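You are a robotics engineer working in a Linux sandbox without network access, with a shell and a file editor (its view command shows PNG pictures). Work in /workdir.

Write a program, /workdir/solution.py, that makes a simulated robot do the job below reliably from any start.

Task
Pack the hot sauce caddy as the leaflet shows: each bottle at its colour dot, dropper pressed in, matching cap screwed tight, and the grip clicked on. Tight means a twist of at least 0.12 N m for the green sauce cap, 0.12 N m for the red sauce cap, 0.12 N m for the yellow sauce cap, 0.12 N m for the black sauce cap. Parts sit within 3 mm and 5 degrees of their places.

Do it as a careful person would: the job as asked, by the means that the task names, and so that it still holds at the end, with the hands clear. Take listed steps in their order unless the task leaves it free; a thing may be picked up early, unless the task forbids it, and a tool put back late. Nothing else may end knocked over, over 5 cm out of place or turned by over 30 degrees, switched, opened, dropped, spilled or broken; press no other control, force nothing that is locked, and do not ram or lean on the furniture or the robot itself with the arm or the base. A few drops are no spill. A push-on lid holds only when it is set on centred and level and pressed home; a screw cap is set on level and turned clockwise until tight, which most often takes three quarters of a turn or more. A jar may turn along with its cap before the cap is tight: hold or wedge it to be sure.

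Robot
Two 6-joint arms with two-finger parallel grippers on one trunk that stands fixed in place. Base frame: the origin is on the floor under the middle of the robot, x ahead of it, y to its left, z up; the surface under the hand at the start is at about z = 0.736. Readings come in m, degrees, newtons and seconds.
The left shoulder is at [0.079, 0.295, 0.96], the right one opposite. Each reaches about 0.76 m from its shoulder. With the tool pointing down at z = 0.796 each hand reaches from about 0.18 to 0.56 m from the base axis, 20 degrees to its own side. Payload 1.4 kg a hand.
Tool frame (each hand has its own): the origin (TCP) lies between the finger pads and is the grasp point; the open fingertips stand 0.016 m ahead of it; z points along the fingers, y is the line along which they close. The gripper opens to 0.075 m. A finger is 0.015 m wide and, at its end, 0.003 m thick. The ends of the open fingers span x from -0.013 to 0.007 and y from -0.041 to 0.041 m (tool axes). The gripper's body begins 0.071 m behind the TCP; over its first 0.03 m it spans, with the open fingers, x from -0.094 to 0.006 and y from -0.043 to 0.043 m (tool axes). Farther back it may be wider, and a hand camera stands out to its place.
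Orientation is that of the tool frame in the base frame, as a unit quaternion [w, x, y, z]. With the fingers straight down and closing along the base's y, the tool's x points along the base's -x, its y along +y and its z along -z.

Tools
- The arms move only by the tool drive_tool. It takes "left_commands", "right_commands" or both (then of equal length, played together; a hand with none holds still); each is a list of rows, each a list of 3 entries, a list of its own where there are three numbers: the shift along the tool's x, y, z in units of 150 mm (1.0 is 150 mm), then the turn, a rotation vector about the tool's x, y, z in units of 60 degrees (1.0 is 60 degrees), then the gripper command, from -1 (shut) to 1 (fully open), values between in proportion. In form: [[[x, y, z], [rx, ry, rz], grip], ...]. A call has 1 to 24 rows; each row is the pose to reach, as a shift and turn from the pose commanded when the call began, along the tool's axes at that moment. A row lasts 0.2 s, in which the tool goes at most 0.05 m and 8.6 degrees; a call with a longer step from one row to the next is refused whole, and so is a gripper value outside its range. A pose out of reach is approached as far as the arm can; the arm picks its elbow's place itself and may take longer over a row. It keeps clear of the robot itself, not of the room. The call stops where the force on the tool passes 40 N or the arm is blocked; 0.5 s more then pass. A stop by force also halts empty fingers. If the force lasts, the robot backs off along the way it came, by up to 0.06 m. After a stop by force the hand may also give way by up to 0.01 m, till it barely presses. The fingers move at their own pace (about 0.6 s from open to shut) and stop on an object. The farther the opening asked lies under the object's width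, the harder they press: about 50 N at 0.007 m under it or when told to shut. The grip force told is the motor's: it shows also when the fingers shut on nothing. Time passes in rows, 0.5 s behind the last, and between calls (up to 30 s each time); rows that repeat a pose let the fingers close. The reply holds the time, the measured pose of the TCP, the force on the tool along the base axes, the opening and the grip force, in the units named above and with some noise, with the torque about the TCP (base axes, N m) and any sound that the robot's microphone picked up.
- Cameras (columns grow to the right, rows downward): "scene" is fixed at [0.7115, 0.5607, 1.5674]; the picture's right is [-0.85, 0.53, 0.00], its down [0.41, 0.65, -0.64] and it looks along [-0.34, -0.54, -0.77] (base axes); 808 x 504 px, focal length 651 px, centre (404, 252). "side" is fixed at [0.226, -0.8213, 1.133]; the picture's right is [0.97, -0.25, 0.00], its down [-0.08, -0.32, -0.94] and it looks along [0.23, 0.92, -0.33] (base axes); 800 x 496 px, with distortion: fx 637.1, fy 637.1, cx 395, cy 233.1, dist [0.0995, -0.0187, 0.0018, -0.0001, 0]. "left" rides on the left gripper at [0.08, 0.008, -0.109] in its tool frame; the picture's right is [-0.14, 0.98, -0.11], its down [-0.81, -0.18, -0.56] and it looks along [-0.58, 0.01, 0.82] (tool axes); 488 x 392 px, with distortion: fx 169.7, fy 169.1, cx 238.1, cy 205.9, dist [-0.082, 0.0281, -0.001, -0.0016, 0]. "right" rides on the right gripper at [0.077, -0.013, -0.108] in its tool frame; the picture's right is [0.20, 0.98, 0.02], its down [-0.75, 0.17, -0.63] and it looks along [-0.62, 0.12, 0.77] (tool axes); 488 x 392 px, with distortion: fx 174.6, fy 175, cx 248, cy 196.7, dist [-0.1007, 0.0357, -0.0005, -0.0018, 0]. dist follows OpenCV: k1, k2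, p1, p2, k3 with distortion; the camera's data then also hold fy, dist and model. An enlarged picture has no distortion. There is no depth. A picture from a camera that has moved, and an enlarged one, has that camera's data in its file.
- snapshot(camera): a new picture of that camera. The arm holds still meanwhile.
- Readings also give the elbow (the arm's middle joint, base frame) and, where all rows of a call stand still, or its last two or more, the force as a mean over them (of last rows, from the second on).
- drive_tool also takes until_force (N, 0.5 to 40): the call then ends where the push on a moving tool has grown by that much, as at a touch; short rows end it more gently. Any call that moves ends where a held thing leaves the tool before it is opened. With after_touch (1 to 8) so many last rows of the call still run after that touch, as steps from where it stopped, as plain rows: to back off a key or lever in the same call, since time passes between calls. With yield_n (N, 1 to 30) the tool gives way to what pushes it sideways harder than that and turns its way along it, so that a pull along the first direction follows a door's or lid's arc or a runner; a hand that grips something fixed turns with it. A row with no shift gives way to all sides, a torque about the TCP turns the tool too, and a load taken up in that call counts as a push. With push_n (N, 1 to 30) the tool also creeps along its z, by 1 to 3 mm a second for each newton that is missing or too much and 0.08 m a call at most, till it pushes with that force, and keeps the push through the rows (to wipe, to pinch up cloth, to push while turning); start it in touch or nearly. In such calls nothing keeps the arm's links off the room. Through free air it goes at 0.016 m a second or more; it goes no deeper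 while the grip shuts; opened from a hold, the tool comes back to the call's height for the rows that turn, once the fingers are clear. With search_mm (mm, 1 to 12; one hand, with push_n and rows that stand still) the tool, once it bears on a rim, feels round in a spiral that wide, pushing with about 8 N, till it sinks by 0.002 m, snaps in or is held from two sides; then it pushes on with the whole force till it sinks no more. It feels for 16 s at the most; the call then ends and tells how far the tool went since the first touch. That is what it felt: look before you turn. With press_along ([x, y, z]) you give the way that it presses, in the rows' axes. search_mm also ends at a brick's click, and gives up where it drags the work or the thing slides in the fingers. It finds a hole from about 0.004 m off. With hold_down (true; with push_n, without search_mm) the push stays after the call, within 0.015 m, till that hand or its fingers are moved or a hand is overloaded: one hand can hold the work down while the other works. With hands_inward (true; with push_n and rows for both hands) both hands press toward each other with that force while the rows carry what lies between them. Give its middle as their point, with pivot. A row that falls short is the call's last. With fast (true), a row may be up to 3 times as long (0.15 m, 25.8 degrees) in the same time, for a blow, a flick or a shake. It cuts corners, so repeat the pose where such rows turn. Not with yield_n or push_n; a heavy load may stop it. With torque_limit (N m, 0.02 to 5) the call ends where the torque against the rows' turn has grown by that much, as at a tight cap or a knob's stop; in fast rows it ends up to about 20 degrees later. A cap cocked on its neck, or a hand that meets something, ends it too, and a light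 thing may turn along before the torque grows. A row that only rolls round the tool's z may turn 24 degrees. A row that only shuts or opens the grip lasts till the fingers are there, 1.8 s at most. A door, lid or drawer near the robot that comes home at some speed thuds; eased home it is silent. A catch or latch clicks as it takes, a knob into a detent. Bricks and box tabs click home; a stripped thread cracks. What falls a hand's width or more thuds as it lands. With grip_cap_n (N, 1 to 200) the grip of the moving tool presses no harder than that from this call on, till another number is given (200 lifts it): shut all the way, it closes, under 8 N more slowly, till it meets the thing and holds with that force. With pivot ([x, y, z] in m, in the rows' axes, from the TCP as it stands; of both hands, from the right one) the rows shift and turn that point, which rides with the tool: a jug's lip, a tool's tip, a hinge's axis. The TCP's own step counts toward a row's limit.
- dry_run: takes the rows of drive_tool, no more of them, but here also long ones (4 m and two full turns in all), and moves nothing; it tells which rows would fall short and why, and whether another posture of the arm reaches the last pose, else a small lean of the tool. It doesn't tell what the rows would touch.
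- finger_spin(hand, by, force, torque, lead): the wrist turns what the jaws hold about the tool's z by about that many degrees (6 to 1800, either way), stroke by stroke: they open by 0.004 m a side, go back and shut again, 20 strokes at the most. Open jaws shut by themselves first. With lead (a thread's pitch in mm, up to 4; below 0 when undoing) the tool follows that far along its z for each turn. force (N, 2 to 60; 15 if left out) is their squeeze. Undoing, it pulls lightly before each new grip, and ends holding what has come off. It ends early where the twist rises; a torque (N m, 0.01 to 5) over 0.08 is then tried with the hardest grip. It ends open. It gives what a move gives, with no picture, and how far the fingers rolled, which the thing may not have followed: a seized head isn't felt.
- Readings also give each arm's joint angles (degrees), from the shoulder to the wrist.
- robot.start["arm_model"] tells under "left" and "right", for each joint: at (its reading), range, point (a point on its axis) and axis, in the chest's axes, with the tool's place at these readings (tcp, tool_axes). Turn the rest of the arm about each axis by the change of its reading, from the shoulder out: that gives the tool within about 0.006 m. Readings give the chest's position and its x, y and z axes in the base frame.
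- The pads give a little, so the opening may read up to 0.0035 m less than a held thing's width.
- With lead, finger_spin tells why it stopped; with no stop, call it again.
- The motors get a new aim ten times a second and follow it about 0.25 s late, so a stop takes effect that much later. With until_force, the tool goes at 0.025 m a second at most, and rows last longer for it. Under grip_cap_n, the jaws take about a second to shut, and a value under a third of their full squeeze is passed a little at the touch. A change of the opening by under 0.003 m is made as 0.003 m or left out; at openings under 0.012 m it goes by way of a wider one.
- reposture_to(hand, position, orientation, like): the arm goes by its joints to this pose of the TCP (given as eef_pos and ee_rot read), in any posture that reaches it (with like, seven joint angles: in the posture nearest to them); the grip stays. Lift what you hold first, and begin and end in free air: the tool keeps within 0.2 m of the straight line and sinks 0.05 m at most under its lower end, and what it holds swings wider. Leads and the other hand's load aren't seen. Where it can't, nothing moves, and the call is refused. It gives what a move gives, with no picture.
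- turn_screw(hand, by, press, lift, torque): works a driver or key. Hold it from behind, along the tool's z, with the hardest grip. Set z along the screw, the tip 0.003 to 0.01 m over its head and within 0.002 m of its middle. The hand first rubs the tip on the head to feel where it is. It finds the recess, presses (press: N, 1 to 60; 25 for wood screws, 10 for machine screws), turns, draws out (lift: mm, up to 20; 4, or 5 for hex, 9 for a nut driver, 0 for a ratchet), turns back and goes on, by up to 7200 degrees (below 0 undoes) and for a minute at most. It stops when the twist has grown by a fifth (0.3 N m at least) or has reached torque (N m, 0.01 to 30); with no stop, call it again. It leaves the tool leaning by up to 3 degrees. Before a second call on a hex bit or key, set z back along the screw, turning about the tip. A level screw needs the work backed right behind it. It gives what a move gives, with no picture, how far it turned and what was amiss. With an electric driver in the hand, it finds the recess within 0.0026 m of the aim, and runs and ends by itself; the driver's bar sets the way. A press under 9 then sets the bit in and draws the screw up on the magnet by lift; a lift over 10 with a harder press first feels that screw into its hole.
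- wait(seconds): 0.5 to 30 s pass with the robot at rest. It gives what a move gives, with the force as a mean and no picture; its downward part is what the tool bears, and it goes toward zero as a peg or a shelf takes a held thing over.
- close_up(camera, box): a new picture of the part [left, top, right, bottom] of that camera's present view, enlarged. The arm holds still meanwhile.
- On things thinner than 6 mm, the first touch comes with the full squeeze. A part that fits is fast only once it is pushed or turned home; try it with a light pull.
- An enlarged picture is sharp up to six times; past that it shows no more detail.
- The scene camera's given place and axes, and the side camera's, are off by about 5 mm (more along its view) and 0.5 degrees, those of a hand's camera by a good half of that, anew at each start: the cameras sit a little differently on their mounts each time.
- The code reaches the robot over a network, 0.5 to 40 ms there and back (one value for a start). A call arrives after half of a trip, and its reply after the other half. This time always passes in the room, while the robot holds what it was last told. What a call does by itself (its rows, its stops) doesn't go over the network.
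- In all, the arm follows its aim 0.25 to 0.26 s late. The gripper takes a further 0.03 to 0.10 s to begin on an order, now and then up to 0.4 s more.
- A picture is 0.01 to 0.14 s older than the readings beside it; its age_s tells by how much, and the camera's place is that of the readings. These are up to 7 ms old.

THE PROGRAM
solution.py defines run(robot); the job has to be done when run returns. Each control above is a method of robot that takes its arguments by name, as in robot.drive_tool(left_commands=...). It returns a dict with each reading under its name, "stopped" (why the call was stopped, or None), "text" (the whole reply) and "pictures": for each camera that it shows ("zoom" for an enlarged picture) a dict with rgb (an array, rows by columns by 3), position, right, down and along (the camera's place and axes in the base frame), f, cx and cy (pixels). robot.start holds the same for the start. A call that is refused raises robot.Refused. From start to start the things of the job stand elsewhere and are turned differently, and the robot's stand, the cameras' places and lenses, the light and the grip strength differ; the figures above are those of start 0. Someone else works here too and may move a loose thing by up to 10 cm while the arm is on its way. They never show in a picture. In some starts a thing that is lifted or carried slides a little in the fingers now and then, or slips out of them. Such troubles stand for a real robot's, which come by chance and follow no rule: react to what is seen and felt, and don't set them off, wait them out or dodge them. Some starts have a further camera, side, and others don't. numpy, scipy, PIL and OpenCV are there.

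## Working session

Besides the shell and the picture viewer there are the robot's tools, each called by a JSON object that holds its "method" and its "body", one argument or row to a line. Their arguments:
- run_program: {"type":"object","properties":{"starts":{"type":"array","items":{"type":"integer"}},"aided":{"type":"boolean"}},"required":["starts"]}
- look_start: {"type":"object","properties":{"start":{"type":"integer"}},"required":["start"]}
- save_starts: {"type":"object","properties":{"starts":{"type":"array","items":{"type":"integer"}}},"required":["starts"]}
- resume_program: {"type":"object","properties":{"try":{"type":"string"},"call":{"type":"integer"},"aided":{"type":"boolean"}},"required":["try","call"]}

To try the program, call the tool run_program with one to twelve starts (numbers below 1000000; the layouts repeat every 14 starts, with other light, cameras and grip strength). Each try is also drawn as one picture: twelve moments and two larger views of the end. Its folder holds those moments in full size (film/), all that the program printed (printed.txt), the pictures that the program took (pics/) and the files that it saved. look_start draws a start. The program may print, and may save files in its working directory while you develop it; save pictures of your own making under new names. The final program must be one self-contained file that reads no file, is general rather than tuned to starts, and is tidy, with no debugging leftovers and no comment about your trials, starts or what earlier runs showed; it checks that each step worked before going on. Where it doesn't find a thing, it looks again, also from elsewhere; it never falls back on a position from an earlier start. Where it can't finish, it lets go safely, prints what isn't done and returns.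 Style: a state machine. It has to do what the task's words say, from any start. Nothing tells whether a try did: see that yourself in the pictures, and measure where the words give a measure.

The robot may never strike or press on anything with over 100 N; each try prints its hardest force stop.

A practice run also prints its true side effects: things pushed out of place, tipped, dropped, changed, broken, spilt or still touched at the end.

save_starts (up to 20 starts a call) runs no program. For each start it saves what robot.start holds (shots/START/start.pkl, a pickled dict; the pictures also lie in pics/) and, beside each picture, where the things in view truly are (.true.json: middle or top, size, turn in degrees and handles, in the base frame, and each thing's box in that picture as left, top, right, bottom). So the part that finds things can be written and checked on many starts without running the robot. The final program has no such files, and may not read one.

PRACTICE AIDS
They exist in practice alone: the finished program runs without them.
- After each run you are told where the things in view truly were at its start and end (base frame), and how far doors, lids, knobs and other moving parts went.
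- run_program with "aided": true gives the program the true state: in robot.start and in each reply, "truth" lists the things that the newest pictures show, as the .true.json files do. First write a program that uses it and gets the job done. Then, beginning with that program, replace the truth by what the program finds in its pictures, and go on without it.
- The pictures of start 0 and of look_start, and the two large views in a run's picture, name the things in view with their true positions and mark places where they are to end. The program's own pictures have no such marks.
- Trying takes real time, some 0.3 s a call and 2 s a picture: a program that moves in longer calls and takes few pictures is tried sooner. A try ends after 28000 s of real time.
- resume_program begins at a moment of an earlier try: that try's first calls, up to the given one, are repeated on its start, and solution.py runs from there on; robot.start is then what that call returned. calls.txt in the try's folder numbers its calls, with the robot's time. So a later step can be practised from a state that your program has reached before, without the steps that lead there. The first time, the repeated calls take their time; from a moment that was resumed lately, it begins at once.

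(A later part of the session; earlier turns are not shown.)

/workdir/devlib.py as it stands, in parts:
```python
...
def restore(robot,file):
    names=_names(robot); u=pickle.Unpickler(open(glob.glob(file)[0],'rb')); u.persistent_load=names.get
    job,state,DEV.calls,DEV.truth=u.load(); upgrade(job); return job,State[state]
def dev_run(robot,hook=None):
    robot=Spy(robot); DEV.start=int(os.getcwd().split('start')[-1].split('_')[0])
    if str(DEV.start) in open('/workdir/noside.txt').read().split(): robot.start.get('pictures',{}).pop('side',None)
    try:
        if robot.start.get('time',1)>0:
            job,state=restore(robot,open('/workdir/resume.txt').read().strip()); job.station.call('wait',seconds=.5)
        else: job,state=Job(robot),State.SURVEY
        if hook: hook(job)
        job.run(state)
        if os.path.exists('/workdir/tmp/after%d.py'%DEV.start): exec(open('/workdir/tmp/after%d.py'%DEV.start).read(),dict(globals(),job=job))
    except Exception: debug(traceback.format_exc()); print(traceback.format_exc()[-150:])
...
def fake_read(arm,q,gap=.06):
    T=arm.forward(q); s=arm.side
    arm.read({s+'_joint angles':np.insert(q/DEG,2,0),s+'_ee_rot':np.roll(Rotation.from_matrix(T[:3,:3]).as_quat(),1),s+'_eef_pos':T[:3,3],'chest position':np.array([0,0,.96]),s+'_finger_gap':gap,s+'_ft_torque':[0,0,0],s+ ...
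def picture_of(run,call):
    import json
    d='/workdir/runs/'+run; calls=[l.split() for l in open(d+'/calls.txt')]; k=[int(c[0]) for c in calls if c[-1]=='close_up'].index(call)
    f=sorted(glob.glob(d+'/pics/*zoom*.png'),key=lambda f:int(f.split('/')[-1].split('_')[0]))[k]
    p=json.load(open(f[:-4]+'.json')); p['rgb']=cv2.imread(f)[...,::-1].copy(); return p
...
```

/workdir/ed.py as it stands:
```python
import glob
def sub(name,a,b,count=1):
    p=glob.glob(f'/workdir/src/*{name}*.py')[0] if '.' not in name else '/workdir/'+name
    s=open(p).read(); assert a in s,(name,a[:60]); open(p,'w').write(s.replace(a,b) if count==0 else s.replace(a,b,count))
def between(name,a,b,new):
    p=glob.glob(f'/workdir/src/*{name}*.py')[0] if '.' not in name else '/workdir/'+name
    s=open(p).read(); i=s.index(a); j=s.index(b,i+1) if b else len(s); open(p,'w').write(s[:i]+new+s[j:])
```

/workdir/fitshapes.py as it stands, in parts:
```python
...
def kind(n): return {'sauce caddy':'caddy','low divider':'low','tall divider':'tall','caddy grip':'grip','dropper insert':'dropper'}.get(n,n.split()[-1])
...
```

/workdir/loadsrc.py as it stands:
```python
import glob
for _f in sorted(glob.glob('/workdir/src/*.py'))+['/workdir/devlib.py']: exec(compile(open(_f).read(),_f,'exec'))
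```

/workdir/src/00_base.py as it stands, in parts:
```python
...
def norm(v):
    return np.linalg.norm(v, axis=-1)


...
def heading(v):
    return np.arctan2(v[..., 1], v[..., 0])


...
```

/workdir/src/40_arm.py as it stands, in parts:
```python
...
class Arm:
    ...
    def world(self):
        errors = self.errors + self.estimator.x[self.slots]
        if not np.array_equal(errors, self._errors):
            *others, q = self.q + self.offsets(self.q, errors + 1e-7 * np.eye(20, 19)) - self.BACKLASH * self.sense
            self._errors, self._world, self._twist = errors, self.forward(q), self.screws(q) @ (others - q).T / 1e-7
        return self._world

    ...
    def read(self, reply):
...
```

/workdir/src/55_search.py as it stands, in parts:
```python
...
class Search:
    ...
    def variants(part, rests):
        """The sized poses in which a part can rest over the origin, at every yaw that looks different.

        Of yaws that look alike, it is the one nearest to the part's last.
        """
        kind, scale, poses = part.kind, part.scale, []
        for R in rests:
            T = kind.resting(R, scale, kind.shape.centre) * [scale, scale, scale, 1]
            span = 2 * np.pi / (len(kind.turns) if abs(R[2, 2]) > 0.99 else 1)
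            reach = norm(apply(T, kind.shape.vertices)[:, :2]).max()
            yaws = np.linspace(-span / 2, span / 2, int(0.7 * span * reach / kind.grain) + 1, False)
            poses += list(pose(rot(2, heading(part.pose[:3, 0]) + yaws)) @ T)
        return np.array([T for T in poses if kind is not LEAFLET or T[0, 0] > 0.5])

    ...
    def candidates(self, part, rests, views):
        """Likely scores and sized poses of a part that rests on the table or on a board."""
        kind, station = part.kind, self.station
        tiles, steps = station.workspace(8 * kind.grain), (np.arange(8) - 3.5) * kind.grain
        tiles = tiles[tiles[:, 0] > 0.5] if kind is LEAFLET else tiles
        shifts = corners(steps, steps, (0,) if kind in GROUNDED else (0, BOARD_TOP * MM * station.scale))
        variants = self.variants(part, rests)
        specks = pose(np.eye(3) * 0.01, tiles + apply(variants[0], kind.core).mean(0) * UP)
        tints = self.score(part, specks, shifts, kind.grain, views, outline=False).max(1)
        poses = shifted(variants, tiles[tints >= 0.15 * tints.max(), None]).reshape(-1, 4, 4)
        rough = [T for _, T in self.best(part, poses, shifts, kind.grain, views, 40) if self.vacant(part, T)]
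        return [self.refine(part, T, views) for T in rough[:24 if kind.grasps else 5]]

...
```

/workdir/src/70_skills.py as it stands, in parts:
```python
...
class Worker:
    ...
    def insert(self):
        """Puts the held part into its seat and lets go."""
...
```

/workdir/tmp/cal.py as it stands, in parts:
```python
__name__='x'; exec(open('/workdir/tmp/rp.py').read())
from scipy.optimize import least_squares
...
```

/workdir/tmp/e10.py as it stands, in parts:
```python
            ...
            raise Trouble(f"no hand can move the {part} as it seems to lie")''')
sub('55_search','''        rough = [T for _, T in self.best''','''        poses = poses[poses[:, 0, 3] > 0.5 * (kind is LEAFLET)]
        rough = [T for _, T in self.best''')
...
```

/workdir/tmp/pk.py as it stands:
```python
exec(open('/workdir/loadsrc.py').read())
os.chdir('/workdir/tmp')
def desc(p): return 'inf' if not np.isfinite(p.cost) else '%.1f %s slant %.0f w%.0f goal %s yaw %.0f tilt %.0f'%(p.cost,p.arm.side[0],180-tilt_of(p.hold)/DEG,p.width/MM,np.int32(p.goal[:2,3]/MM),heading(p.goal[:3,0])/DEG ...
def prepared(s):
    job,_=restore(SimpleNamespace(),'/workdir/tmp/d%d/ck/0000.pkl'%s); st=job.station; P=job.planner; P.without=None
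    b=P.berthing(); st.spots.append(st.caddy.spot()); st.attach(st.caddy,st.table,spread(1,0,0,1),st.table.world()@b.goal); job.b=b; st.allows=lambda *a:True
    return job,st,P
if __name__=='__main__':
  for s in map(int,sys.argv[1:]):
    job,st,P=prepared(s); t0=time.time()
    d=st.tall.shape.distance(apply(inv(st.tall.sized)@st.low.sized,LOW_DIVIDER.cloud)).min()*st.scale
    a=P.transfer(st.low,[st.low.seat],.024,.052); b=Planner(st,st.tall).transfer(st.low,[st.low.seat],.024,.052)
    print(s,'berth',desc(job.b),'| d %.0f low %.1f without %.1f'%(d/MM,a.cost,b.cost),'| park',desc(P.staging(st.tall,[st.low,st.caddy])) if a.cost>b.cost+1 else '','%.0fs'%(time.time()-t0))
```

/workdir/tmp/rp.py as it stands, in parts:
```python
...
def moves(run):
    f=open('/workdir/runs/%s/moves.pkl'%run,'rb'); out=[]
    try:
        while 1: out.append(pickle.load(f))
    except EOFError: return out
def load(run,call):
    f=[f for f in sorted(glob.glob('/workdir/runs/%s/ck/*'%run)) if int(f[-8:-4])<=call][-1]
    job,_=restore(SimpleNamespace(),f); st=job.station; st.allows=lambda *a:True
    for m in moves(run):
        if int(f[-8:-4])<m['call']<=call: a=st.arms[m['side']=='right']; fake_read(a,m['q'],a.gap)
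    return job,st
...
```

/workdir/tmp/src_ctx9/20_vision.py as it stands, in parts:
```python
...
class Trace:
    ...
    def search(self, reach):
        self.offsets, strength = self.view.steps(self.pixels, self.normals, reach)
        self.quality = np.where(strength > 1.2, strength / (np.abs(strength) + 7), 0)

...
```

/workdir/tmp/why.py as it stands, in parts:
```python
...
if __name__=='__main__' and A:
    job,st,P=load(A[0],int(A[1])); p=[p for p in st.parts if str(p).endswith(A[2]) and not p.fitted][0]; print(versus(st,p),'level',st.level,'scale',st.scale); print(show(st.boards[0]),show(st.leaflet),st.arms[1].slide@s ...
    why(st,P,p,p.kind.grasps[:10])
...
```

```bash
cd /workdir && sed -i 's/,st.arms\[1\].slide@st.arms\[1\].errors\/MM//' tmp/why.py && python tmp/why.py 044_start29 1863 grip; sed -n '/^def board_shape/,/^def finger_shape/p' src/30_kit.py; grep -E "leaflet|board" runs/044_start29/log.txt | head
```

```text
grip [ 475.6 -194.5  761.3] yaw -19.3 tilt 1.0 | true [ 475.0 -194.0  761.0] yaw 161.0 tilt 0 level 0.7403854025315051 scale 0.9409022382012104
parts board [ 478.7 -263.6  752.4] yaw 76.6 tilt 0.0 leaflet [ 583.7 -627.5  872.4] yaw 53.8 tilt 0.0 [-0.1  0.5  0.5  1.5  0.3  1.2]
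l w22 sl45 slack 13.2 room -3.5 parts board (-5, 21, 15) [ 54  73  43  23 113  28]
l w22 sl52 slack 29.1 room -2.8 parts board (7, 18, 0) [ 55  68  58   6 116  26]
r w22 sl-10 slack 16.5 room -3.7 parts board (-10, 21, 11) [ 9 63 57 66 85 27]
r w22 sl0 slack 32.5 room -3.7 parts board (-10, 21, 11) [11 53 75 49 90 30]
r w22 sl10 slack 46.9 room -3.7 parts board (-6, 21, 16) [13 44 89 35 95 31]
r w22 sl20 slack 60.1 room -3.7 parts board (-5, 21, 16) [ 16  38 101  21 101  32]
r w22 sl30 slack 49.3 room -3.7 parts board (-5, 21, 16) [ 19  34 112   6 108  33]
r w22 sl38 slack 41.7 room -3.7 parts board (-5, 21, 16) [ 21  32 120  -5 113  32]
r w22 sl45 slack 35.7 room -3.5 parts board (-5, 21, 16) [ 23  31 126 -16 118  32]
r w22 sl52 slack 30.5 room -2.8 parts board (7, 18, 0) [ 25  33 131 -28 123  30]
def board_shape():
    return Shape(8).block(268, 218, BOARD_TOP)


def parts_board_shape():
    shape = Shape(6).block(268, 208, BOARD_TOP)
    for x in (24, 40, 92, 108):
        shape.block(7.6, 86, 15.5, (x, BOARD_TOP))
    for y in (-75, -25, 25, 75):
        for radius in (7.2, 11):
            shape.ring(radius, (-101, y, BOARD_TOP + 8))
        shape.solid(np.vstack([10.8 * circle(12) + (-101, y, BOARD_TOP + z) for z in (0, 8)]))
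    return shape


def leaflet_shape():
    sheet = [(0, -208, 0), (0, 208, 0), (152, 208, 264), (152, -208, 264)]
    return Shape(12, scaled=False).line(*sheet, sheet[0]).solid(np.vstack([sheet, np.add(sheet, (8, 0, 0))]))


# ---------------------------------------------------------------- the robot (mm; the hand in the tool's axes)

def trunk_shape():
    return Shape(50, scaled=False).solid(corners((-100, 168), (-470, 470), (700, 878)))


def finger_shape(u):
[85] candidate parts board 0.13 [ 478.7 -263.6  740.9]
[85] found parts board [ 478.7 -263.6  752.9] yaw 76.6 tilt 0.0
[85] found board [495.8 201.5 745.6] yaw 9.0 tilt 0.0
[85] candidate leaflet 0.18 [ 536.5 -692.0  740.9]
[85] found leaflet [ 583.7 -627.5  872.9] yaw 53.8 tilt 0.0
```

View /workdir/shots/29/pics/000_scene.png

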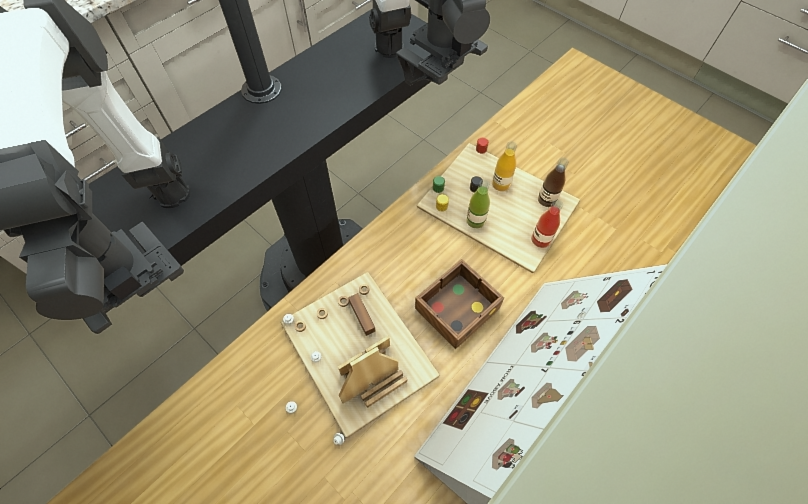

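```bash
cd /workdir && for r in $(ls -d runs/03[2-9]* runs/04[134]* | sort -t_ -k2.6n); do s=${r##*start}; echo "$((s%14)) $s $(grep -h -m6 -E "(found|candidate) (parts board|leaflet)|MISSING (parts|leaf)" $r/log.txt 2>/dev/null | head -4 | sed -E 's/^\[[0-9]+\] //; s/candidate [a-z ]+ ([0-9.]+) .*/\1/; s/found [a-z ]+//; s/ tilt.*//; s/\.[0-9]([] ])/\1/g; s/ +/ /g' | tr '\n' ' ') | $(grep -h -m3 -E "found (caddy|tall|low)" $r/log.txt 2>/dev/null| sed -E 's/^\[[0-9]+\] found [a-z ]+//; s/ tilt.*//; s/\.[0-9]([] ])/\1/g; s/ +/ /g; s/ [0-9]+\]/]/' | tr '\n' ' ')"; done | grep yaw | sort -n -k1,1 -k2,2 -u
```

```text
0 0 0.16 [ 531 -211 760] yaw 15.2 0.13 [766 59 880] yaw 7.1  | [541 34] yaw 73.5 [ 609 -195] yaw 103.1 [ 559 -213] yaw 104.2 
0 14 0.18 [ 542 -206 748] yaw 15.7 0.23 [786 55 868] yaw 6.8  | [560 31] yaw -16.8 [ 618 -179] yaw -76.6 [ 571 -200] yaw -75.5 
0 28 0.24 [ 543 -208 748] yaw 14.4 0.28 [788 53 868] yaw 5.9  | [560 29] yaw -16.9 [ 619 -181] yaw -76.6 [ 571 -201] yaw -75.6 
1 1 0.27 [ 515 -240 753] yaw -12.7 0.31 [784 -90 873] yaw 4.5  | [596 -49] yaw 86.4 [ 584 -273] yaw 76.3 [ 544 -246] yaw 77.3 
1 15 0.22 [ 515 -241 753] yaw -13.2 0.30 [782 -90 873] yaw 4.8  | [596 -47] yaw -93.8 [ 583 -273] yaw 76.0 [ 543 -246] yaw 77.2 
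1 29 0.13 [ 478 -263 752] yaw 76.6 0.18 [ 583 -627 872] yaw 53.8  | [594 -50] yaw 86.1 [ 582 -275] yaw 76.1 [ 541 -248] yaw 77.1 
2 2 0.27 [ 427 -259 760] yaw -14.5 0.21 [ 712 -166 880] yaw -6.2  | [498 -65] yaw -32.7 [ 518 -284] yaw 75.4 [ 454 -267] yaw 75.3 
2 16 0.24 [ 423 -260 758] yaw -14.9 0.24 [ 709 -168 878] yaw -6.8  | [497 -65] yaw -33.0 [ 514 -285] yaw 74.9 [ 451 -268] yaw 74.9 
3 3 0.18 [ 496 -171 748] yaw -8.2 0.22 [773 73 867] yaw 2.6  | [526 27] yaw 153.9 [ 570 -166] yaw 83.4 [ 525 -175] yaw 81.5 
3 17 0.18 [ 496 -172 748] yaw -9.6 0.25 [773 74 868] yaw 3.2  | [525 28] yaw -26.2 [ 570 -166] yaw 83.2 [ 524 -174] yaw 81.3 
3 31 0.22 [ 492 -165 747] yaw -8.8 0.26 [770 79 867] yaw 3.2  | [523 33] yaw -26.2 [ 567 -160] yaw 83.3 [ 522 -169] yaw 81.5 
4 4 0.26 [ 450 -264 754] yaw -1.4 0.26 [711 -69 872] yaw 2.7  | [509 -34] yaw 2.1 [ 556 -267] yaw 88.7 [ 481 -266] yaw 88.7 
4 18 0.27 [ 449 -267 753] yaw -1.3 0.21 [708 -76 871] yaw 2.2  | [508 -37] yaw 2.0 [ 555 -269] yaw -91.3 [ 481 -268] yaw -91.4 
5 5 0.25 [ 482 -193 764] yaw 7.8 0.15 [792 18 882] yaw 0.4  | [525 39] yaw 100.6 [ 564 -180] yaw 104.5 [ 513 -189] yaw 97.7 
5 19 0.19 [ 486 -200 761] yaw 7.7 0.19 [ 259 -555 880] yaw 15.2  | [528 37] yaw -79.5 [ 567 -186] yaw -75.6 [ 516 -195] yaw -82.4 
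5 33 0.19 [ 485 -200 759] yaw 7.6 0.19 [798 16 877] yaw 0.4  | [528 35] yaw -79.3 [ 568 -187] yaw -75.4 [ 516 -196] yaw -82.3 
6 6 0.27 [ 536 -180 749] yaw -9.6 0.23 [784 40 868] yaw 6.2  | [585 90] yaw 100.6 [ 629 -196] yaw 80.3 [ 542 -190] yaw 81.6 
6 20 0.22 [ 533 -178 749] yaw -10.2 0.25 [780 40 869] yaw 6.8  | [584 89] yaw -79.1 [ 627 -196] yaw 80.3 [ 541 -190] yaw 81.6 
6 34 0.19 [ 534 -178 749] yaw -8.9 0.20 [779 39 869] yaw 7.1  | [584 90] yaw -79.2 [ 627 -196] yaw 80.2 [ 541 -189] yaw 81.6 
7 7 0.24 [ 477 -231 761] yaw 3.9 0.26 [756 52 880] yaw 4.4  | [490 -13] yaw 139.9 [ 579 -225] yaw 94.0 [ 508 -230] yaw 94.0 
7 21 0.19 [ 477 -230 761] yaw 3.8 0.20 [753 50 880] yaw 3.2  | [489 -11] yaw -40.1 [ 578 -222] yaw -86.0 [ 507 -227] yaw -85.9 
8 8 0.26 [ 452 -321 753] yaw -5.9 0.23 [ 724 -204 872] yaw -6.2  | [522 -96] yaw -42.9 [ 552 -332] yaw 84.1 [ 482 -324] yaw 84.1 
8 22 0.19 [ 451 -319 755] yaw -6.1 0.33 [ 718 -200 874] yaw -5.8  | [520 -93] yaw -42.6 [ 550 -328] yaw 84.2 [ 481 -321] yaw 84.2 
9 9 0.20 [ 477 -193 753] yaw -17.3 0.20 [775 10 871] yaw -3.5  | [539 15] yaw 162.8 [ 578 -225] yaw 72.8 [ 507 -204] yaw 72.8 
9 23 0.18 [ 476 -194 754] yaw -17.8 0.13 [221 189 873] yaw -0.2  | [538 13] yaw -17.3 [ 576 -226] yaw 72.7 [ 506 -204] yaw 72.7 
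10 10 0.25 [537 -77 762] yaw 19.6 0.33 [786 248 881] yaw 4.6  | [513 141] yaw 167.6 [630 -42] yaw 109.7 [566 -66] yaw 109.8 
10 24 0.21 [539 -76 760] yaw 19.9 0.24 [787 250 880] yaw 4.9  | [514 140] yaw -12.4 [631 -43] yaw -70.3 [566 -66] yaw -70.1 
11 11 0.26 [ 461 -163 755] yaw 10.3 0.25 [692 106 874] yaw 1.8  | [456 46] yaw -5.4 [ 538 -158] yaw -70.7 [ 490 -153] yaw -79.5 
11 25 0.22 [ 459 -166 756] yaw 10.6 0.19 [689 106 876] yaw 1.3  | [451 43] yaw -5.2 [ 534 -160] yaw -70.6 [ 486 -156] yaw -79.4 
12 12 0.25 [ 451 -318 743] yaw -15.2 0.31 [ 734 -130 863] yaw -6.2  | [425 -55] yaw 88.9 [ 540 -343] yaw 74.6 [ 463 -318] yaw 72.8 
12 26 0.30 [ 449 -312 748] yaw -14.7 0.30 [ 726 -122 869] yaw -5.3  | [420 -54] yaw 89.4 [ 537 -338] yaw 74.9 [ 460 -313] yaw 73.2 
13 13 0.25 [ 469 -218 754] yaw -19.1 0.26 [756 -92 874] yaw -1.4  | [537 31] yaw -67.1 [ 559 -253] yaw 70.1 [ 496 -229] yaw 70.1 
13 27 0.21 [ 470 -219 755] yaw -20.0 0.27 [758 -90 874] yaw -1.0  | [539 33] yaw -67.0 [ 561 -251] yaw 70.1 [ 498 -228] yaw 70.2 
```

```bash
cd /workdir && ls runs/044_start29/pics | head -8; cat runs/044_start29/pics/$(ls runs/044_start29/pics | grep json | sed -n 20p); head -8 runs/044_start29/calls.txt; ls runs/044_start29/ck | head -3; cat tmp/rp.py; sed -n '/^def likeness/,/^class Trace/p' src/20_vision.py
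```

```text
000_left.json
000_left.png
000_right.json
000_right.png
000_scene.json
000_scene.png
000_side.json
000_side.png
{"position": [0.2023, -0.3732, 1.0755], "right": [-0.3444, 0.9305, 0.1243], "down": [0.5229, 0.0802, 0.8486], "along": [0.7798, 0.3572, -0.5142], "f": 457.2, "cx": 809.3, "cy": 351.9, "age_s": 0.037}1 0.8 s reposture_to
2 4.4 s drive_tool
3 4.4 s close_up
4 5.2 s reposture_to
5 8.0 s drive_tool
6 8.0 s close_up
7 8.1 s close_up
8 8.1 s close_up
0000.pkl
0102.pkl
0174.pkl
import os; os.chdir('/workdir/tmp'); exec(open('/workdir/loadsrc.py').read())
DEV.log=sys.stdout; DEV.pics=False
def moves(run):
    f=open('/workdir/runs/%s/moves.pkl'%run,'rb'); out=[]
    try:
        while 1: out.append(pickle.load(f))
    except EOFError: return out
def load(run,call):
    f=[f for f in sorted(glob.glob('/workdir/runs/%s/ck/*'%run)) if int(f[-8:-4])<=call][-1]
    job,_=restore(SimpleNamespace(),f); st=job.station; st.allows=lambda *a:True
    for m in moves(run):
        if int(f[-8:-4])<m['call']<=call: a=st.arms[m['side']=='right']; fake_read(a,m['q'],a.gap)
    return job,st
if __name__=='__main__':
    run='041_start22'; job,st=load(run,1155); fake_read(st.arms[0],st.arms[0].q,.044)
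    V=[View(picture_of(run,c),st.cameras[n].frame) for c,n in zip((1156,1157,1158),('left','right','scene'))]
    b=st.bottles[0]; cap=st.caps[0]; b.frame.loosen(b.play); e=st.estimator
    print([st.doubt(cap,c)/MM for c in st.cameras.values()])
    for a in st.arms: print(a.errors[:6]/DEG,a.errors[6:9]/MM,a.errors[9:]/DEG,'\n  sd',np.sqrt(np.diag(e.P)[a.slots])/DEG)
    s0=e.state()
    for order in((0,1),(1,0)):
        for k in order:
            m,s=st.match(cap,V[k],st.blockers()); x=s[0]-s0[0]; print(k,'%.3f'%m,'chi2 %.1f'%(x@np.linalg.pinv(s0[1],1e-14)@x),x[b.frame.slots]*1e3)
            if m>GOOD_FIT: e.restore(s); print('  doubts',np.array([st.doubt(cap,c)/MM for c in st.cameras.values()]))
        e.restore(s0)
def likeness(rgb, tint):
    """How much colours look like a tint, from 0 to 1."""
    mean, sigma = np.float32(TINTS[tint])
    ratios = np.log(np.float32(rgb) + 15) @ np.float32([[1, 0, 0.5], [-1, 1, 0.5], [0, -1, 0]])
    return np.exp(-0.5 * np.sum(((ratios - mean) / sigma) ** 2, -1))


class View:
    """A picture without distortion, and the frame of the camera that took it."""

    BINS = 12

    def __init__(self, picture, frame):
        self.frame, self.rgb, self.f = frame, np.ascontiguousarray(picture["rgb"]), picture["f"]
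        self.centre = np.array([picture["cx"], picture["cy"]]) - 0.5
        if picture.get("dist") is not None:
            K = np.array([[self.f, 0, self.centre[0]], [0, self.f, self.centre[1]], [0, 0, 1]])
            lens = K.copy()
            lens[1, 1] = picture["fy"]
            self.rgb = cv2.undistort(self.rgb, lens, np.array(picture["dist"], float), None, K)
        self.size = np.array(self.rgb.shape[1::-1])
        self._ridges, self._tints = {}, {}

    @cached_property
    def tone(self):
        return cv2.GaussianBlur(22 * np.sqrt(self.rgb.astype(np.float32) + 12), (0, 0), 0.8)

    @property
    def eye(self):
        return self.frame.world()[:3, 3]

    def project(self, points, T=None):
        """Pixels and depths of world points."""
        local = apply(inv(self.frame.world() if T is None else T), points)
        depth = np.maximum(local[..., 2], 1e-3)
        return self.f * local[..., :2] / depth[..., None] + self.centre, depth

    def inside(self, pixels, margin=3):
        return ((pixels >= margin) & (pixels < self.size - 1 - margin)).all(-1)

    def shows(self, pixels):
        """Whether each of a grid of pixels is on the picture, of which a wide view may leave parts blank."""
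        return cv2.remap(self.rgb, pixels, None, cv2.INTER_NEAREST).max(-1) > 6

    def steps(self, pixels, normals, reach):
        """Offsets and strengths of the sharp changes of colour along each normal."""
        k = np.arange(-reach - 4, reach + 5)
        across = np.array([-2.0, 0, 2.0])[:, None, None, None] * (normals[:, ::-1] * [1, -1])[:, None]
        grid = (pixels[:, None] + k[:, None] * normals[:, None] + across).astype(np.float32)
        colours = cv2.remap(self.tone, grid.reshape(-1, len(k), 2), None, cv2.INTER_LINEAR,
                            borderMode=cv2.BORDER_REPLICATE).reshape(3, -1, len(k), 3).mean(0)
        slope = norm(colours[:, 2:] - colours[:, :-2]) / 2
        before, here, after = slope[:, 2:-4], slope[:, 3:-3], slope[:, 4:-2]
        strength = here - np.minimum(slope[:, :-6], slope[:, 6:])
        strength[(here < before) | (here <= after)] = 0
        fraction = (after - before) / np.maximum(2 * (2 * here - before - after), 1e-6)
        return k[4:-4] + np.clip(fraction, -0.5, 0.5), strength

    @staticmethod
    def shrunken(picture, shrink):
        return cv2.resize(picture, None, fx=1 / shrink, fy=1 / shrink, interpolation=cv2.INTER_AREA)

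    def ridges(self, shrink):
        """For each direction, how much every pixel of a shrunken picture is an edge across it, in percent."""
        if shrink not in self._ridges:
            even = odd = 0
            for channel in cv2.split(self.shrunken(self.tone, shrink)):
                gx, gy = (cv2.Scharr(channel, cv2.CV_32F, *d, scale=1 / 32) for d in ((1, 0), (0, 1)))
                even, odd = even + gx * gx - gy * gy, odd + 2 * gx * gy
            power = np.hypot(even, odd) + 1e-6
            maps = self._ridges[shrink] = np.zeros((self.BINS, *np.add(power.shape, 2)), np.int8)
            for layer, a in zip(maps, np.arange(self.BINS) * 2 * np.pi / self.BINS):
                agreement = (even * np.float32(np.cos(a)) + odd * np.float32(np.sin(a))) / power
                response = np.clip(300 * agreement - 180, 0, 100) * power / (power + 40)
                layer[1:-1, 1:-1] = cv2.GaussianBlur(response, (0, 0), 0.7) - cv2.blur(response, (13, 13)) * 0.7
        return self._ridges[shrink]

    def tinted(self, shrink, tint):
        """How much every pixel of a shrunken picture has a tint, in percent."""
        self._tints = {key: kept for key, kept in self._tints.items() if key[1] == tint}
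        if (shrink, tint) not in self._tints:
            strips = np.array_split(self.shrunken(self.rgb, shrink), 16)
            self._tints[shrink, tint] = np.pad(np.vstack([np.int8(100 * likeness(s, tint)) for s in strips]), 1)[None]
        return self._tints[shrink, tint]

    def sample(self, maps, shrink, points, layers, shifts):
        """The mean of shrunken maps over each set of world points, under each shift of the points."""
        T, (height, width) = self.frame.world(), maps.shape[1:]
        lens = np.diag([self.f / shrink, self.f / shrink, 1])
        lens[2, :2] = (self.centre + 0.5) / shrink + 1
        points, shifts = (np.float32(np.moveaxis(p @ T[:3, :3] @ lens, -1, 0)).copy() for p in (points - T[:3, 3], shifts))
        means = np.zeros((points.shape[1], shifts.shape[1]), np.float32)
        starts = np.broadcast_to(np.int32(layers * height * width), points.shape[1:])
        count = 40000 // (points.shape[2] * shifts.shape[1]) + 1
        for first in range(0, len(means), count):
            some = slice(first, first + count)
            x, y, depth = points[:, some, :, None] + shifts[:, None, None]
            depth = np.maximum(depth, 1e-3)
            cells = np.int32((x / depth).clip(0, width - 1)) + width * np.int32((y / depth).clip(0, height - 1))
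            means[some] = maps.take(cells + starts[some, :, None]).sum(1, np.int16)
        return means / (100 * points.shape[2])

    def edge_score(self, pixels, normals, shifts, shrink):
        """The mean edge response of an outline under each shift, in shrunken pixels."""
        maps = self.ridges(shrink)
        bins = np.round(heading(normals) / np.pi * self.BINS).astype(int) % self.BINS
        cells = np.round((pixels + 0.5) / shrink + 0.5).astype(np.int32)
        x = np.clip(cells[:, 0] + shifts[:, :1], 0, maps.shape[2] - 1)
        y = np.clip(cells[:, 1] + shifts[:, 1:], 0, maps.shape[1] - 1)
        return maps[bins, y, x].mean(1) / 100


class Trace:
```

```bash
cd /workdir && cat > tmp/sv.py <<'E'
# offline replay of a survey of a run: job=survey_at(run,call)
import sys; A=sys.argv[1:]; sys.argv=sys.argv[:1]; _m=__name__; __name__='x'; exec(open('/workdir/tmp/rp.py').read()); import json,io
def stub(job,run,lo,hi):
    st=job.station; d='/workdir/runs/'+run; calls=[int(l.split()[0]) for l in open(d+'/calls.txt') if l.split()[-1]=='close_up']
    files=sorted(glob.glob(d+'/pics/*zoom*.png'),key=lambda f:int(f.split('/')[-1].split('_')[0])); P=[]
    for c,f in zip(calls,files):
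        if lo<c<=hi: P.append(dict(json.load(open(f[:-4]+'.json')),rgb=cv2.imread(f)[...,::-1].copy()))
    def close_up(camera,box):
        c=st.cameras[camera]; f=c.f*c.size[0]/(box[2]-box[0]); m=((np.array(box[:2])+box[2:])/2-c.centre)/c.f; u=m
        for _ in range(9): r2=min(u@u,3); u=m/(1+c.bulge[0]*r2+c.bulge[1]*r2**2)
        cen=c.size/2-u*f; mine=[p for p in P if norm(p['position']-c.frame.world()[:3,3])<.04]
        for p in mine:
            if abs(p['f']/f-1)<.03 and norm(cen-(p['cx'],p['cy']))<40: return {'pictures':{'zoom':p}}
        rgb=np.zeros((*c.size[::-1],3),np.uint8)
        for p in sorted(mine,key=lambda p:p['f']):
            g=f/p['f']
            if g>.6: cv2.warpAffine(p['rgb'],np.column_stack([g*np.eye(2),cen-.5-g*(np.array([p['cx'],p['cy']])-.5)]),c.size.tolist(),rgb,cv2.INTER_LINEAR,cv2.BORDER_TRANSPARENT)
        return {'pictures':{'zoom':dict(rgb=rgb,f=f,cx=cen[0],cy=cen[1])}}
    st.robot.close_up=close_up; M=[m for m in moves(run) if m['call']<=hi]
    job.worker.travel=lambda a,q:fake_read(a,[m for m in M if m['side']==a.side][-1]['q'],a.gap if a.held else .04)
    job.planner.vantage=lambda *a:None
def survey_at(run,call=0):
    cks=sorted(glob.glob('/workdir/runs/%s/ck/*'%run)); k=[int(f[-8:-4]) for f in cks].index(call)
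    restore(SimpleNamespace(),cks[k+1]); truth=DEV.truth; job,state=restore(SimpleNamespace(),cks[k]); DEV.truth=truth
    stub(job,run,call,int(cks[k+1][-8:-4])); return job
if _m=='__main__':
    for run in A[1:]:
        run,_,call=run.partition(':'); job=survey_at(run,int(call or 0)); DEV.log=io.StringIO(); _survey(job); import re
        print(run,*[l[:150] for l in DEV.log.getvalue().split('\n') if re.search(A[0],l)],sep='\n  ')
E
cat > tmp/e14.py <<'E'
import sys; sys.path.insert(0,'/workdir')
from ed import *
sub('55_search','''        Of yaws that look alike, it is the one nearest to the part's last.
''','''        Of yaws that look alike, it is the one nearest to the part's last. What isn't packed faces the robot.
''')
sub('55_search','if kind is not LEAFLET or T[0, 0] > 0.5])','if kind.grasps or abs(heading(T[:3, 0])) < 40 * DEG])')
sub('55_search','tiles[tiles[:, 0] > 0.5] if kind','tiles[(tiles[:, 0] > 0.55) & (np.abs(tiles[:, 1]) < 0.4)] if kind')
E
python tmp/e14.py; python tmp/sv.py "board|leaf" 044_start29 044_start19 043_start23 043_start19
```

```text
044_start29
  [0] candidate parts board 0.12 [ 502.6 -236.7  740.4]
  [0] found parts board [ 502.6 -236.7  752.4] yaw -16.9 tilt 0.0
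  [0] found board [494.7 201.7 745.1] yaw 9.0 tilt 0.0
  [0] candidate leaflet 0.14 [ 700.3 -101.0  740.4]
  [0] found leaflet [780.0 -94.0 872.4] yaw 5.0 tilt 0.0
044_start19
  [0] candidate parts board 0.20 [ 483.8 -201.0  746.8]
  [0] found parts board [ 483.8 -201.0  760.2] yaw 7.7 tilt 0.0
  [0] found board [555.6 234.4 752.1] yaw -2.6 tilt 0.0
  [0] candidate leaflet 0.13 [716.1  13.4 746.8]
  [0] found leaflet [796.0  13.9 878.8] yaw 0.4 tilt 0.0
043_start23
  [0] candidate parts board 0.19 [ 476.2 -195.0  739.9]
  [0] found parts board [ 476.2 -195.0  753.3] yaw -17.6 tilt 0.0
  [0] found board [526.4 253.7 745.1] yaw -4.6 tilt 0.0
  [0] candidate leaflet 0.14 [692.0  14.6 739.9]
  [0] found leaflet [771.9  10.1 871.9] yaw -3.2 tilt 0.0
043_start19
  [0] candidate parts board 0.20 [ 483.8 -199.8  746.4]
  [0] found parts board [ 483.8 -199.8  759.8] yaw 7.7 tilt 0.0
  [0] found board [555.6 235.4 751.7] yaw -3.0 tilt 0.0
  [0] candidate leaflet 0.13 [716.4  13.7 746.4]
  [0] found leaflet [796.4  14.8 878.4] yaw 0.8 tilt 0.0
```

```bash
cd /workdir && grep -n -E "green cap|TROUBLE|peck|LOST|settle \[.{50}" runs/044_start33/log.txt | awk -F'[][]' '$2>1200 || $2<130' | cut -c1-210 | head -90
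```

```text
36:[74] candidate green cap 0.24 [361.2 240.8 746.0]
38:[78]   fit green cap x2 2 #34 le 0.96/1.0 d1.4 #35 ri 0.93/1.0 d1.2 #36 sc 0.95/0.9 d1.2 #37 si 0.95/1.0 d1.7
39:[82] mouth green cap tilt 90
40:[82] mouth green cap tilt 90 1.47
41:[82] found green cap [359.3 241.9 759.9] yaw -89.5 tilt 89.9 | true [358.0 242.0 760.0] yaw -93.0 tilt 90
499:[1202] peck 0 [-0.1  0.4  7.1] t[ 0.9 -0.9] of 11.6 [-2.1  1.6 -0.5]
586:[1425] peck 0 [-0.7  0.4  6.9] t[ 1.5 -1.1] of 11.6 [-0.7  0.3  0.8]
655:[1630] fetch green cap direct 4.3 plan 4.3 left [-8.7  0.0 20.1] slant 80 goal [358.8 -26.9 144.2] [ 0.0 -0.0  1.0]
657:[1636]   fit green cap x2 0 #685 le !0.38/1.0 d0.5 #686 ri !0.54/0.5 d0.5 #687 sc !0.74/0.5 d0.5 #688 si !0.53/1.0 d0.5
658:[1640]   fit green cap x2 9 #689 le !0.19/1.0 d6.9 #690 ri !0.31/0.5 d6.9 #691 sc 0.91/0.5 d6.9 #692 si !0.26/1.0 d6.9
659:[1646]   fit green cap x2 0 #693 le !0.23/1.0 d0.0 #694 ri !0.35/0.3 d0.0 #695 si !0.24/0.7 d0.0
660:[1650]   fit green cap x2 0 #696 le !0.24/1.0 d0.0 #697 ri !0.33/0.3 d0.0 #698 si !0.23/0.7 d0.0
661:[1650] TROUBLE CAPS the green cap isn't where it was
672:[1675]   fit green cap x2 0 #705 le !0.67/1.0 d7.0 #706 ri !0.75/1.0 d7.0 #707 sc !0.73/0.5 d7.0 #708 si !0.53/1.0 d7.0
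673:[1679]   fit green cap x2 4 #709 le !0.49/1.0 d7.7 #710 ri 0.84/1.0 d7.8 #711 sc 0.94/0.5 d7.8 #712 si !0.48/1.0 d7.7
675:[1679] fetch green cap direct 6.5 plan 6.5 left [-8.2  0.0 21.8] slant 70 goal [358.7 -26.9 144.2] [ 0.0 -0.0  1.0]
678:[1685]   fit green cap x2 2 #713 le !0.35/1.0 d0.3 #714 ri 0.65/0.5 d2.5 #715 sc 0.92/0.6 d0.3 #716 si !0.45/1.0 d0.3
679:[1691]   fit green cap x2 1 #717 le !0.33/1.0 d0.3 #718 sc 0.84/0.2 d0.3 #719 si !0.43/0.8 d0.3
681:[1695] grasp green cap [359.4 242.7 760.3] yaw -125.6 tilt 93.0 | true [358.0 244.0 760.0] yaw -89.0 tilt 90 gap 28.4 of 29.2
682:[1700]   fit green cap x2 1 #720 le 0.66/0.9 d1.3 #721 sc 0.85/0.4 d1.2 #722 si !0.37/0.7 d1.2
683:[1700] held green cap [360.3 244.4 778.3] yaw -89.5 tilt 90.1 | true [358.0 246.0 777.0] yaw -89.0 tilt 90 [-0.1 -2.6  0.2] [-0.2  0.1 -0.6]
688:[1714]   fit green cap x2 21 #730 le 0.71/0.8 d6.9 #731 ri 0.87/0.2 d6.9 #732 sc 0.84/0.5 d6.9 #733 si 0.83/0.3 d6.9
690:[1732]   settle [3.8 5.4 4.7 4.9 5.0 4.9 5.3 5.4 5.1 5.2 5.4 7.0 3.5 6.8 3.3 5.4 6.0]
691:[1732] TROUBLE CAPS something holds the left hand back
697:[1745]   fit green cap x2 18 #734 le 0.73/0.9 d4.9 #735 ri 0.90/0.3 d6.2 #736 sc 0.90/0.6 d6.3 #737 si 0.90/0.2 d6.4
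698:[1749] mouth green cap tilt 1
699:[1749] mouth green cap tilt 179 1.32
704:[1758]   fit green cap x2 1 #741 le 0.74/0.9 d1.0 #742 si 0.74/0.9 d1.0
706:[1775]   fit green cap x2 0 #743 le !0.23/0.8 d0.0 #744 ri !0.07/0.3 d0.0 #745 sc !-0.02/0.3 d0.0 #746 si !0.14/1.0 d0.0
707:[1779]   fit green cap x2 0 #747 le !0.14/0.8 d23.2 #748 ri !0.77/0.3 d23.7 #749 sc !0.79/0.3 d23.2 #750 si !0.26/1.0 d23.2
708:[1779] TROUBLE CAPS the green cap isn't where it was
719:[1803]   fit green cap x2 11 #757 le !0.25/1.0 d22.8 #758 sc 0.90/1.0 d22.8 #759 si !0.22/1.0 d22.8
721:[1803] fetch green cap direct 3.7 plan 3.7 right [-6.1  0.0 25.2] slant 40 goal [359.2 -26.8 144.3] [-0.0 -0.0  1.0]
724:[1810]   fit green cap x2 0 #760 le !0.11/1.0 d0.2 #761 ri !0.33/1.0 d0.2 #762 sc 0.90/1.0 d0.2 #763 si !0.21/1.0 d0.2
725:[1816]   fit green cap x2 0 #764 le !0.15/1.0 d0.1 #765 ri !0.28/1.0 d0.1 #766 sc 0.83/0.4 d0.1 #767 si !0.25/1.0 d0.1
726:[1817] TROUBLE CAPS the fingers missed the green cap
737:[1843]   fit green cap x2 0 #773 le !0.15/0.9 d0.0 #774 ri !0.33/0.9 d0.0 #775 sc !0.36/1.0 d0.0 #776 si !0.22/1.0 d0.0
738:[1847]   fit green cap x2 28 #777 le !0.24/0.9 d20.0 #778 ri 0.92/0.9 d20.2 #779 sc 0.90/1.0 d19.9 #780 si !0.18/1.0 d20.0
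740:[1847] fetch green cap direct 5.9 plan 5.9 left [-8.6  0.0 20.8] slant 70 goal [359.3 -26.8 144.3] [-0.0 -0.0  1.0]
743:[1852]   fit green cap x2 19 #781 le 0.82/1.0 d5.2 #782 sc 0.89/1.0 d4.8 #783 si 0.77/1.0 d4.8
744:[1857]   fit green cap x2 10 #784 le 0.78/1.0 d0.4 #785 sc 0.81/0.8 d0.6 #786 si !0.47/0.7 d0.6
747:[1869] TROUBLE CAPS something holds the left hand back
758:[1894]   fit green cap x2 2 #793 le !0.62/1.0 d1.6 #794 ri !0.48/0.2 d1.6 #795 sc 0.88/1.0 d1.6 #796 si 0.74/1.0 d1.6
760:[1894] fetch green cap direct 7.3 plan 7.3 left [-8.9  0.0 18.4] slant 90 goal [359.2 -26.8 144.2] [-0.0 -0.0  1.0]
763:[1900]   fit green cap x2 2 #797 le !0.50/1.0 d0.1 #798 ri 0.84/0.2 d1.4 #799 sc 0.88/0.9 d0.1 #800 si 0.76/1.0 d0.0
764:[1904]   fit green cap x2 0 #801 le !0.69/1.0 d0.7 #802 si !0.75/1.0 d0.1
765:[1907]   fit green cap x2 0 #803 le !0.69/1.0 d0.7 #804 ri !0.84/0.2 d0.2 #805 si !0.76/1.0 d0.1
766:[1907] TROUBLE CAPS the green cap isn't where it was
777:[1932]   fit green cap x2 4 #812 le 0.74/1.0 d0.2 #813 ri 0.89/1.0 d0.6 #814 sc 0.90/1.0 d0.1 #815 si 0.77/1.0 d0.1
779:[1932] fetch green cap direct 9.3 plan 9.3 left [-8.9  0.0 18.4] slant 90 goal [359.2 -26.8 144.3] [-0.0 -0.0  1.0]
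782:[1937]   fit green cap x2 0 #816 le !0.42/1.0 d0.1 #817 sc 0.88/1.0 d0.1 #818 si 0.75/1.0 d0.1
783:[1941]   fit green cap x2 0 #819 le !0.35/1.0 d0.0 #820 si !0.28/1.0 d0.0
784:[1944]   fit green cap x2 0 #821 le !0.68/1.0 d7.5 #822 si !0.73/1.0 d7.5
785:[1944] TROUBLE CAPS the green cap isn't where it was
796:[1968]   fit green cap x2 1 #829 le !0.63/1.0 d7.0 #830 sc 0.89/1.0 d7.0 #831 si 0.76/1.0 d7.0
798:[1968] fetch green cap direct 7.2 plan 7.2 right [-5.9  1.6 25.2] slant 40 goal [359.2 -26.7 144.3] [ 0.0 -0.0  1.0]
801:[1975]   fit green cap x2 5 #832 le 0.67/0.8 d1.6 #833 ri 0.84/1.0 d1.5 #834 sc 0.90/1.0 d0.1 #835 si 0.77/1.0 d0.1
802:[1981]   fit green cap x2 0 #836 le !0.68/0.6 d0.1 #837 ri !0.86/1.0 d1.0 #838 sc !0.75/0.4 d0.1 #839 si !0.69/0.8 d0.1
803:[1985]   fit green cap x2 0 #840 le !0.65/0.6 d0.1 #841 ri !0.85/1.0 d1.0 #842 sc !0.72/0.4 d0.2 #843 si !0.70/0.8 d0.1
804:[1985] TROUBLE CAPS the green cap isn't where it was
815:[2010]   fit green cap x2 7 #849 le 0.73/1.0 d2.7 #850 sc 0.89/1.0 d0.0 #851 si 0.77/1.0 d0.0
817:[2010] fetch green cap direct 9.2 plan 9.2 right [-5.9  1.6 25.2] slant 40 goal [359.2 -26.8 144.3] [-0.0 -0.0  1.0]
820:[2017]   fit green cap x2 4 #852 le 0.67/0.8 d1.3 #853 ri 0.84/1.0 d1.4 #854 sc 0.90/1.0 d0.1 #855 si 0.78/1.0 d0.1
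821:[2023]   fit green cap x2 0 #856 le !0.69/0.6 d0.2 #857 ri !0.85/1.0 d1.0 #858 sc !0.77/0.3 d0.1 #859 si !0.71/0.8 d0.1
822:[2027]   fit green cap x2 0 #860 le !0.71/0.6 d0.3 #861 ri !0.86/1.0 d0.9 #862 sc !0.75/0.3 d0.2 #863 si !0.69/0.8 d0.2
823:[2027] TROUBLE CAPS the green cap isn't where it was
834:[2053]   fit green cap x2 0 #870 le !0.65/1.0 d0.1 #871 sc !0.89/1.0 d0.1 #872 si !0.77/1.0 d0.1
835:[2057]   fit green cap x2 0 #873 le !0.64/1.0 d0.2 #874 sc !0.87/1.0 d0.1 #875 si !0.77/1.0 d0.1
836:[2061]   fit green cap x2 0 #876 le 0.66/1.0 d0.2 #877 sc 0.89/1.0 d0.1 #878 si 0.78/1.0 d0.1
838:[2061] fetch green cap direct 9.3 plan 9.3 left [-8.0  2.1 21.8] slant 70 goal [359.2 -26.8 144.3] [-0.0 -0.0  1.0]
841:[2065]   fit green cap x2 0 #879 le !0.65/1.0 d1.1 #880 si !0.78/1.0 d0.5
842:[2068]   fit green cap x2 0 #881 le !0.69/1.0 d1.6 #882 si !0.77/1.0 d1.6
843:[2068] TROUBLE CAPS the green cap isn't where it was
854:[2093]   fit green cap x2 2 #889 le 0.75/1.0 d0.3 #890 ri 0.87/1.0 d0.1 #891 sc 0.89/1.0 d0.1 #892 si 0.76/1.0 d0.1
856:[2093] TROUBLE CAPS the green cap has been tried too often
```

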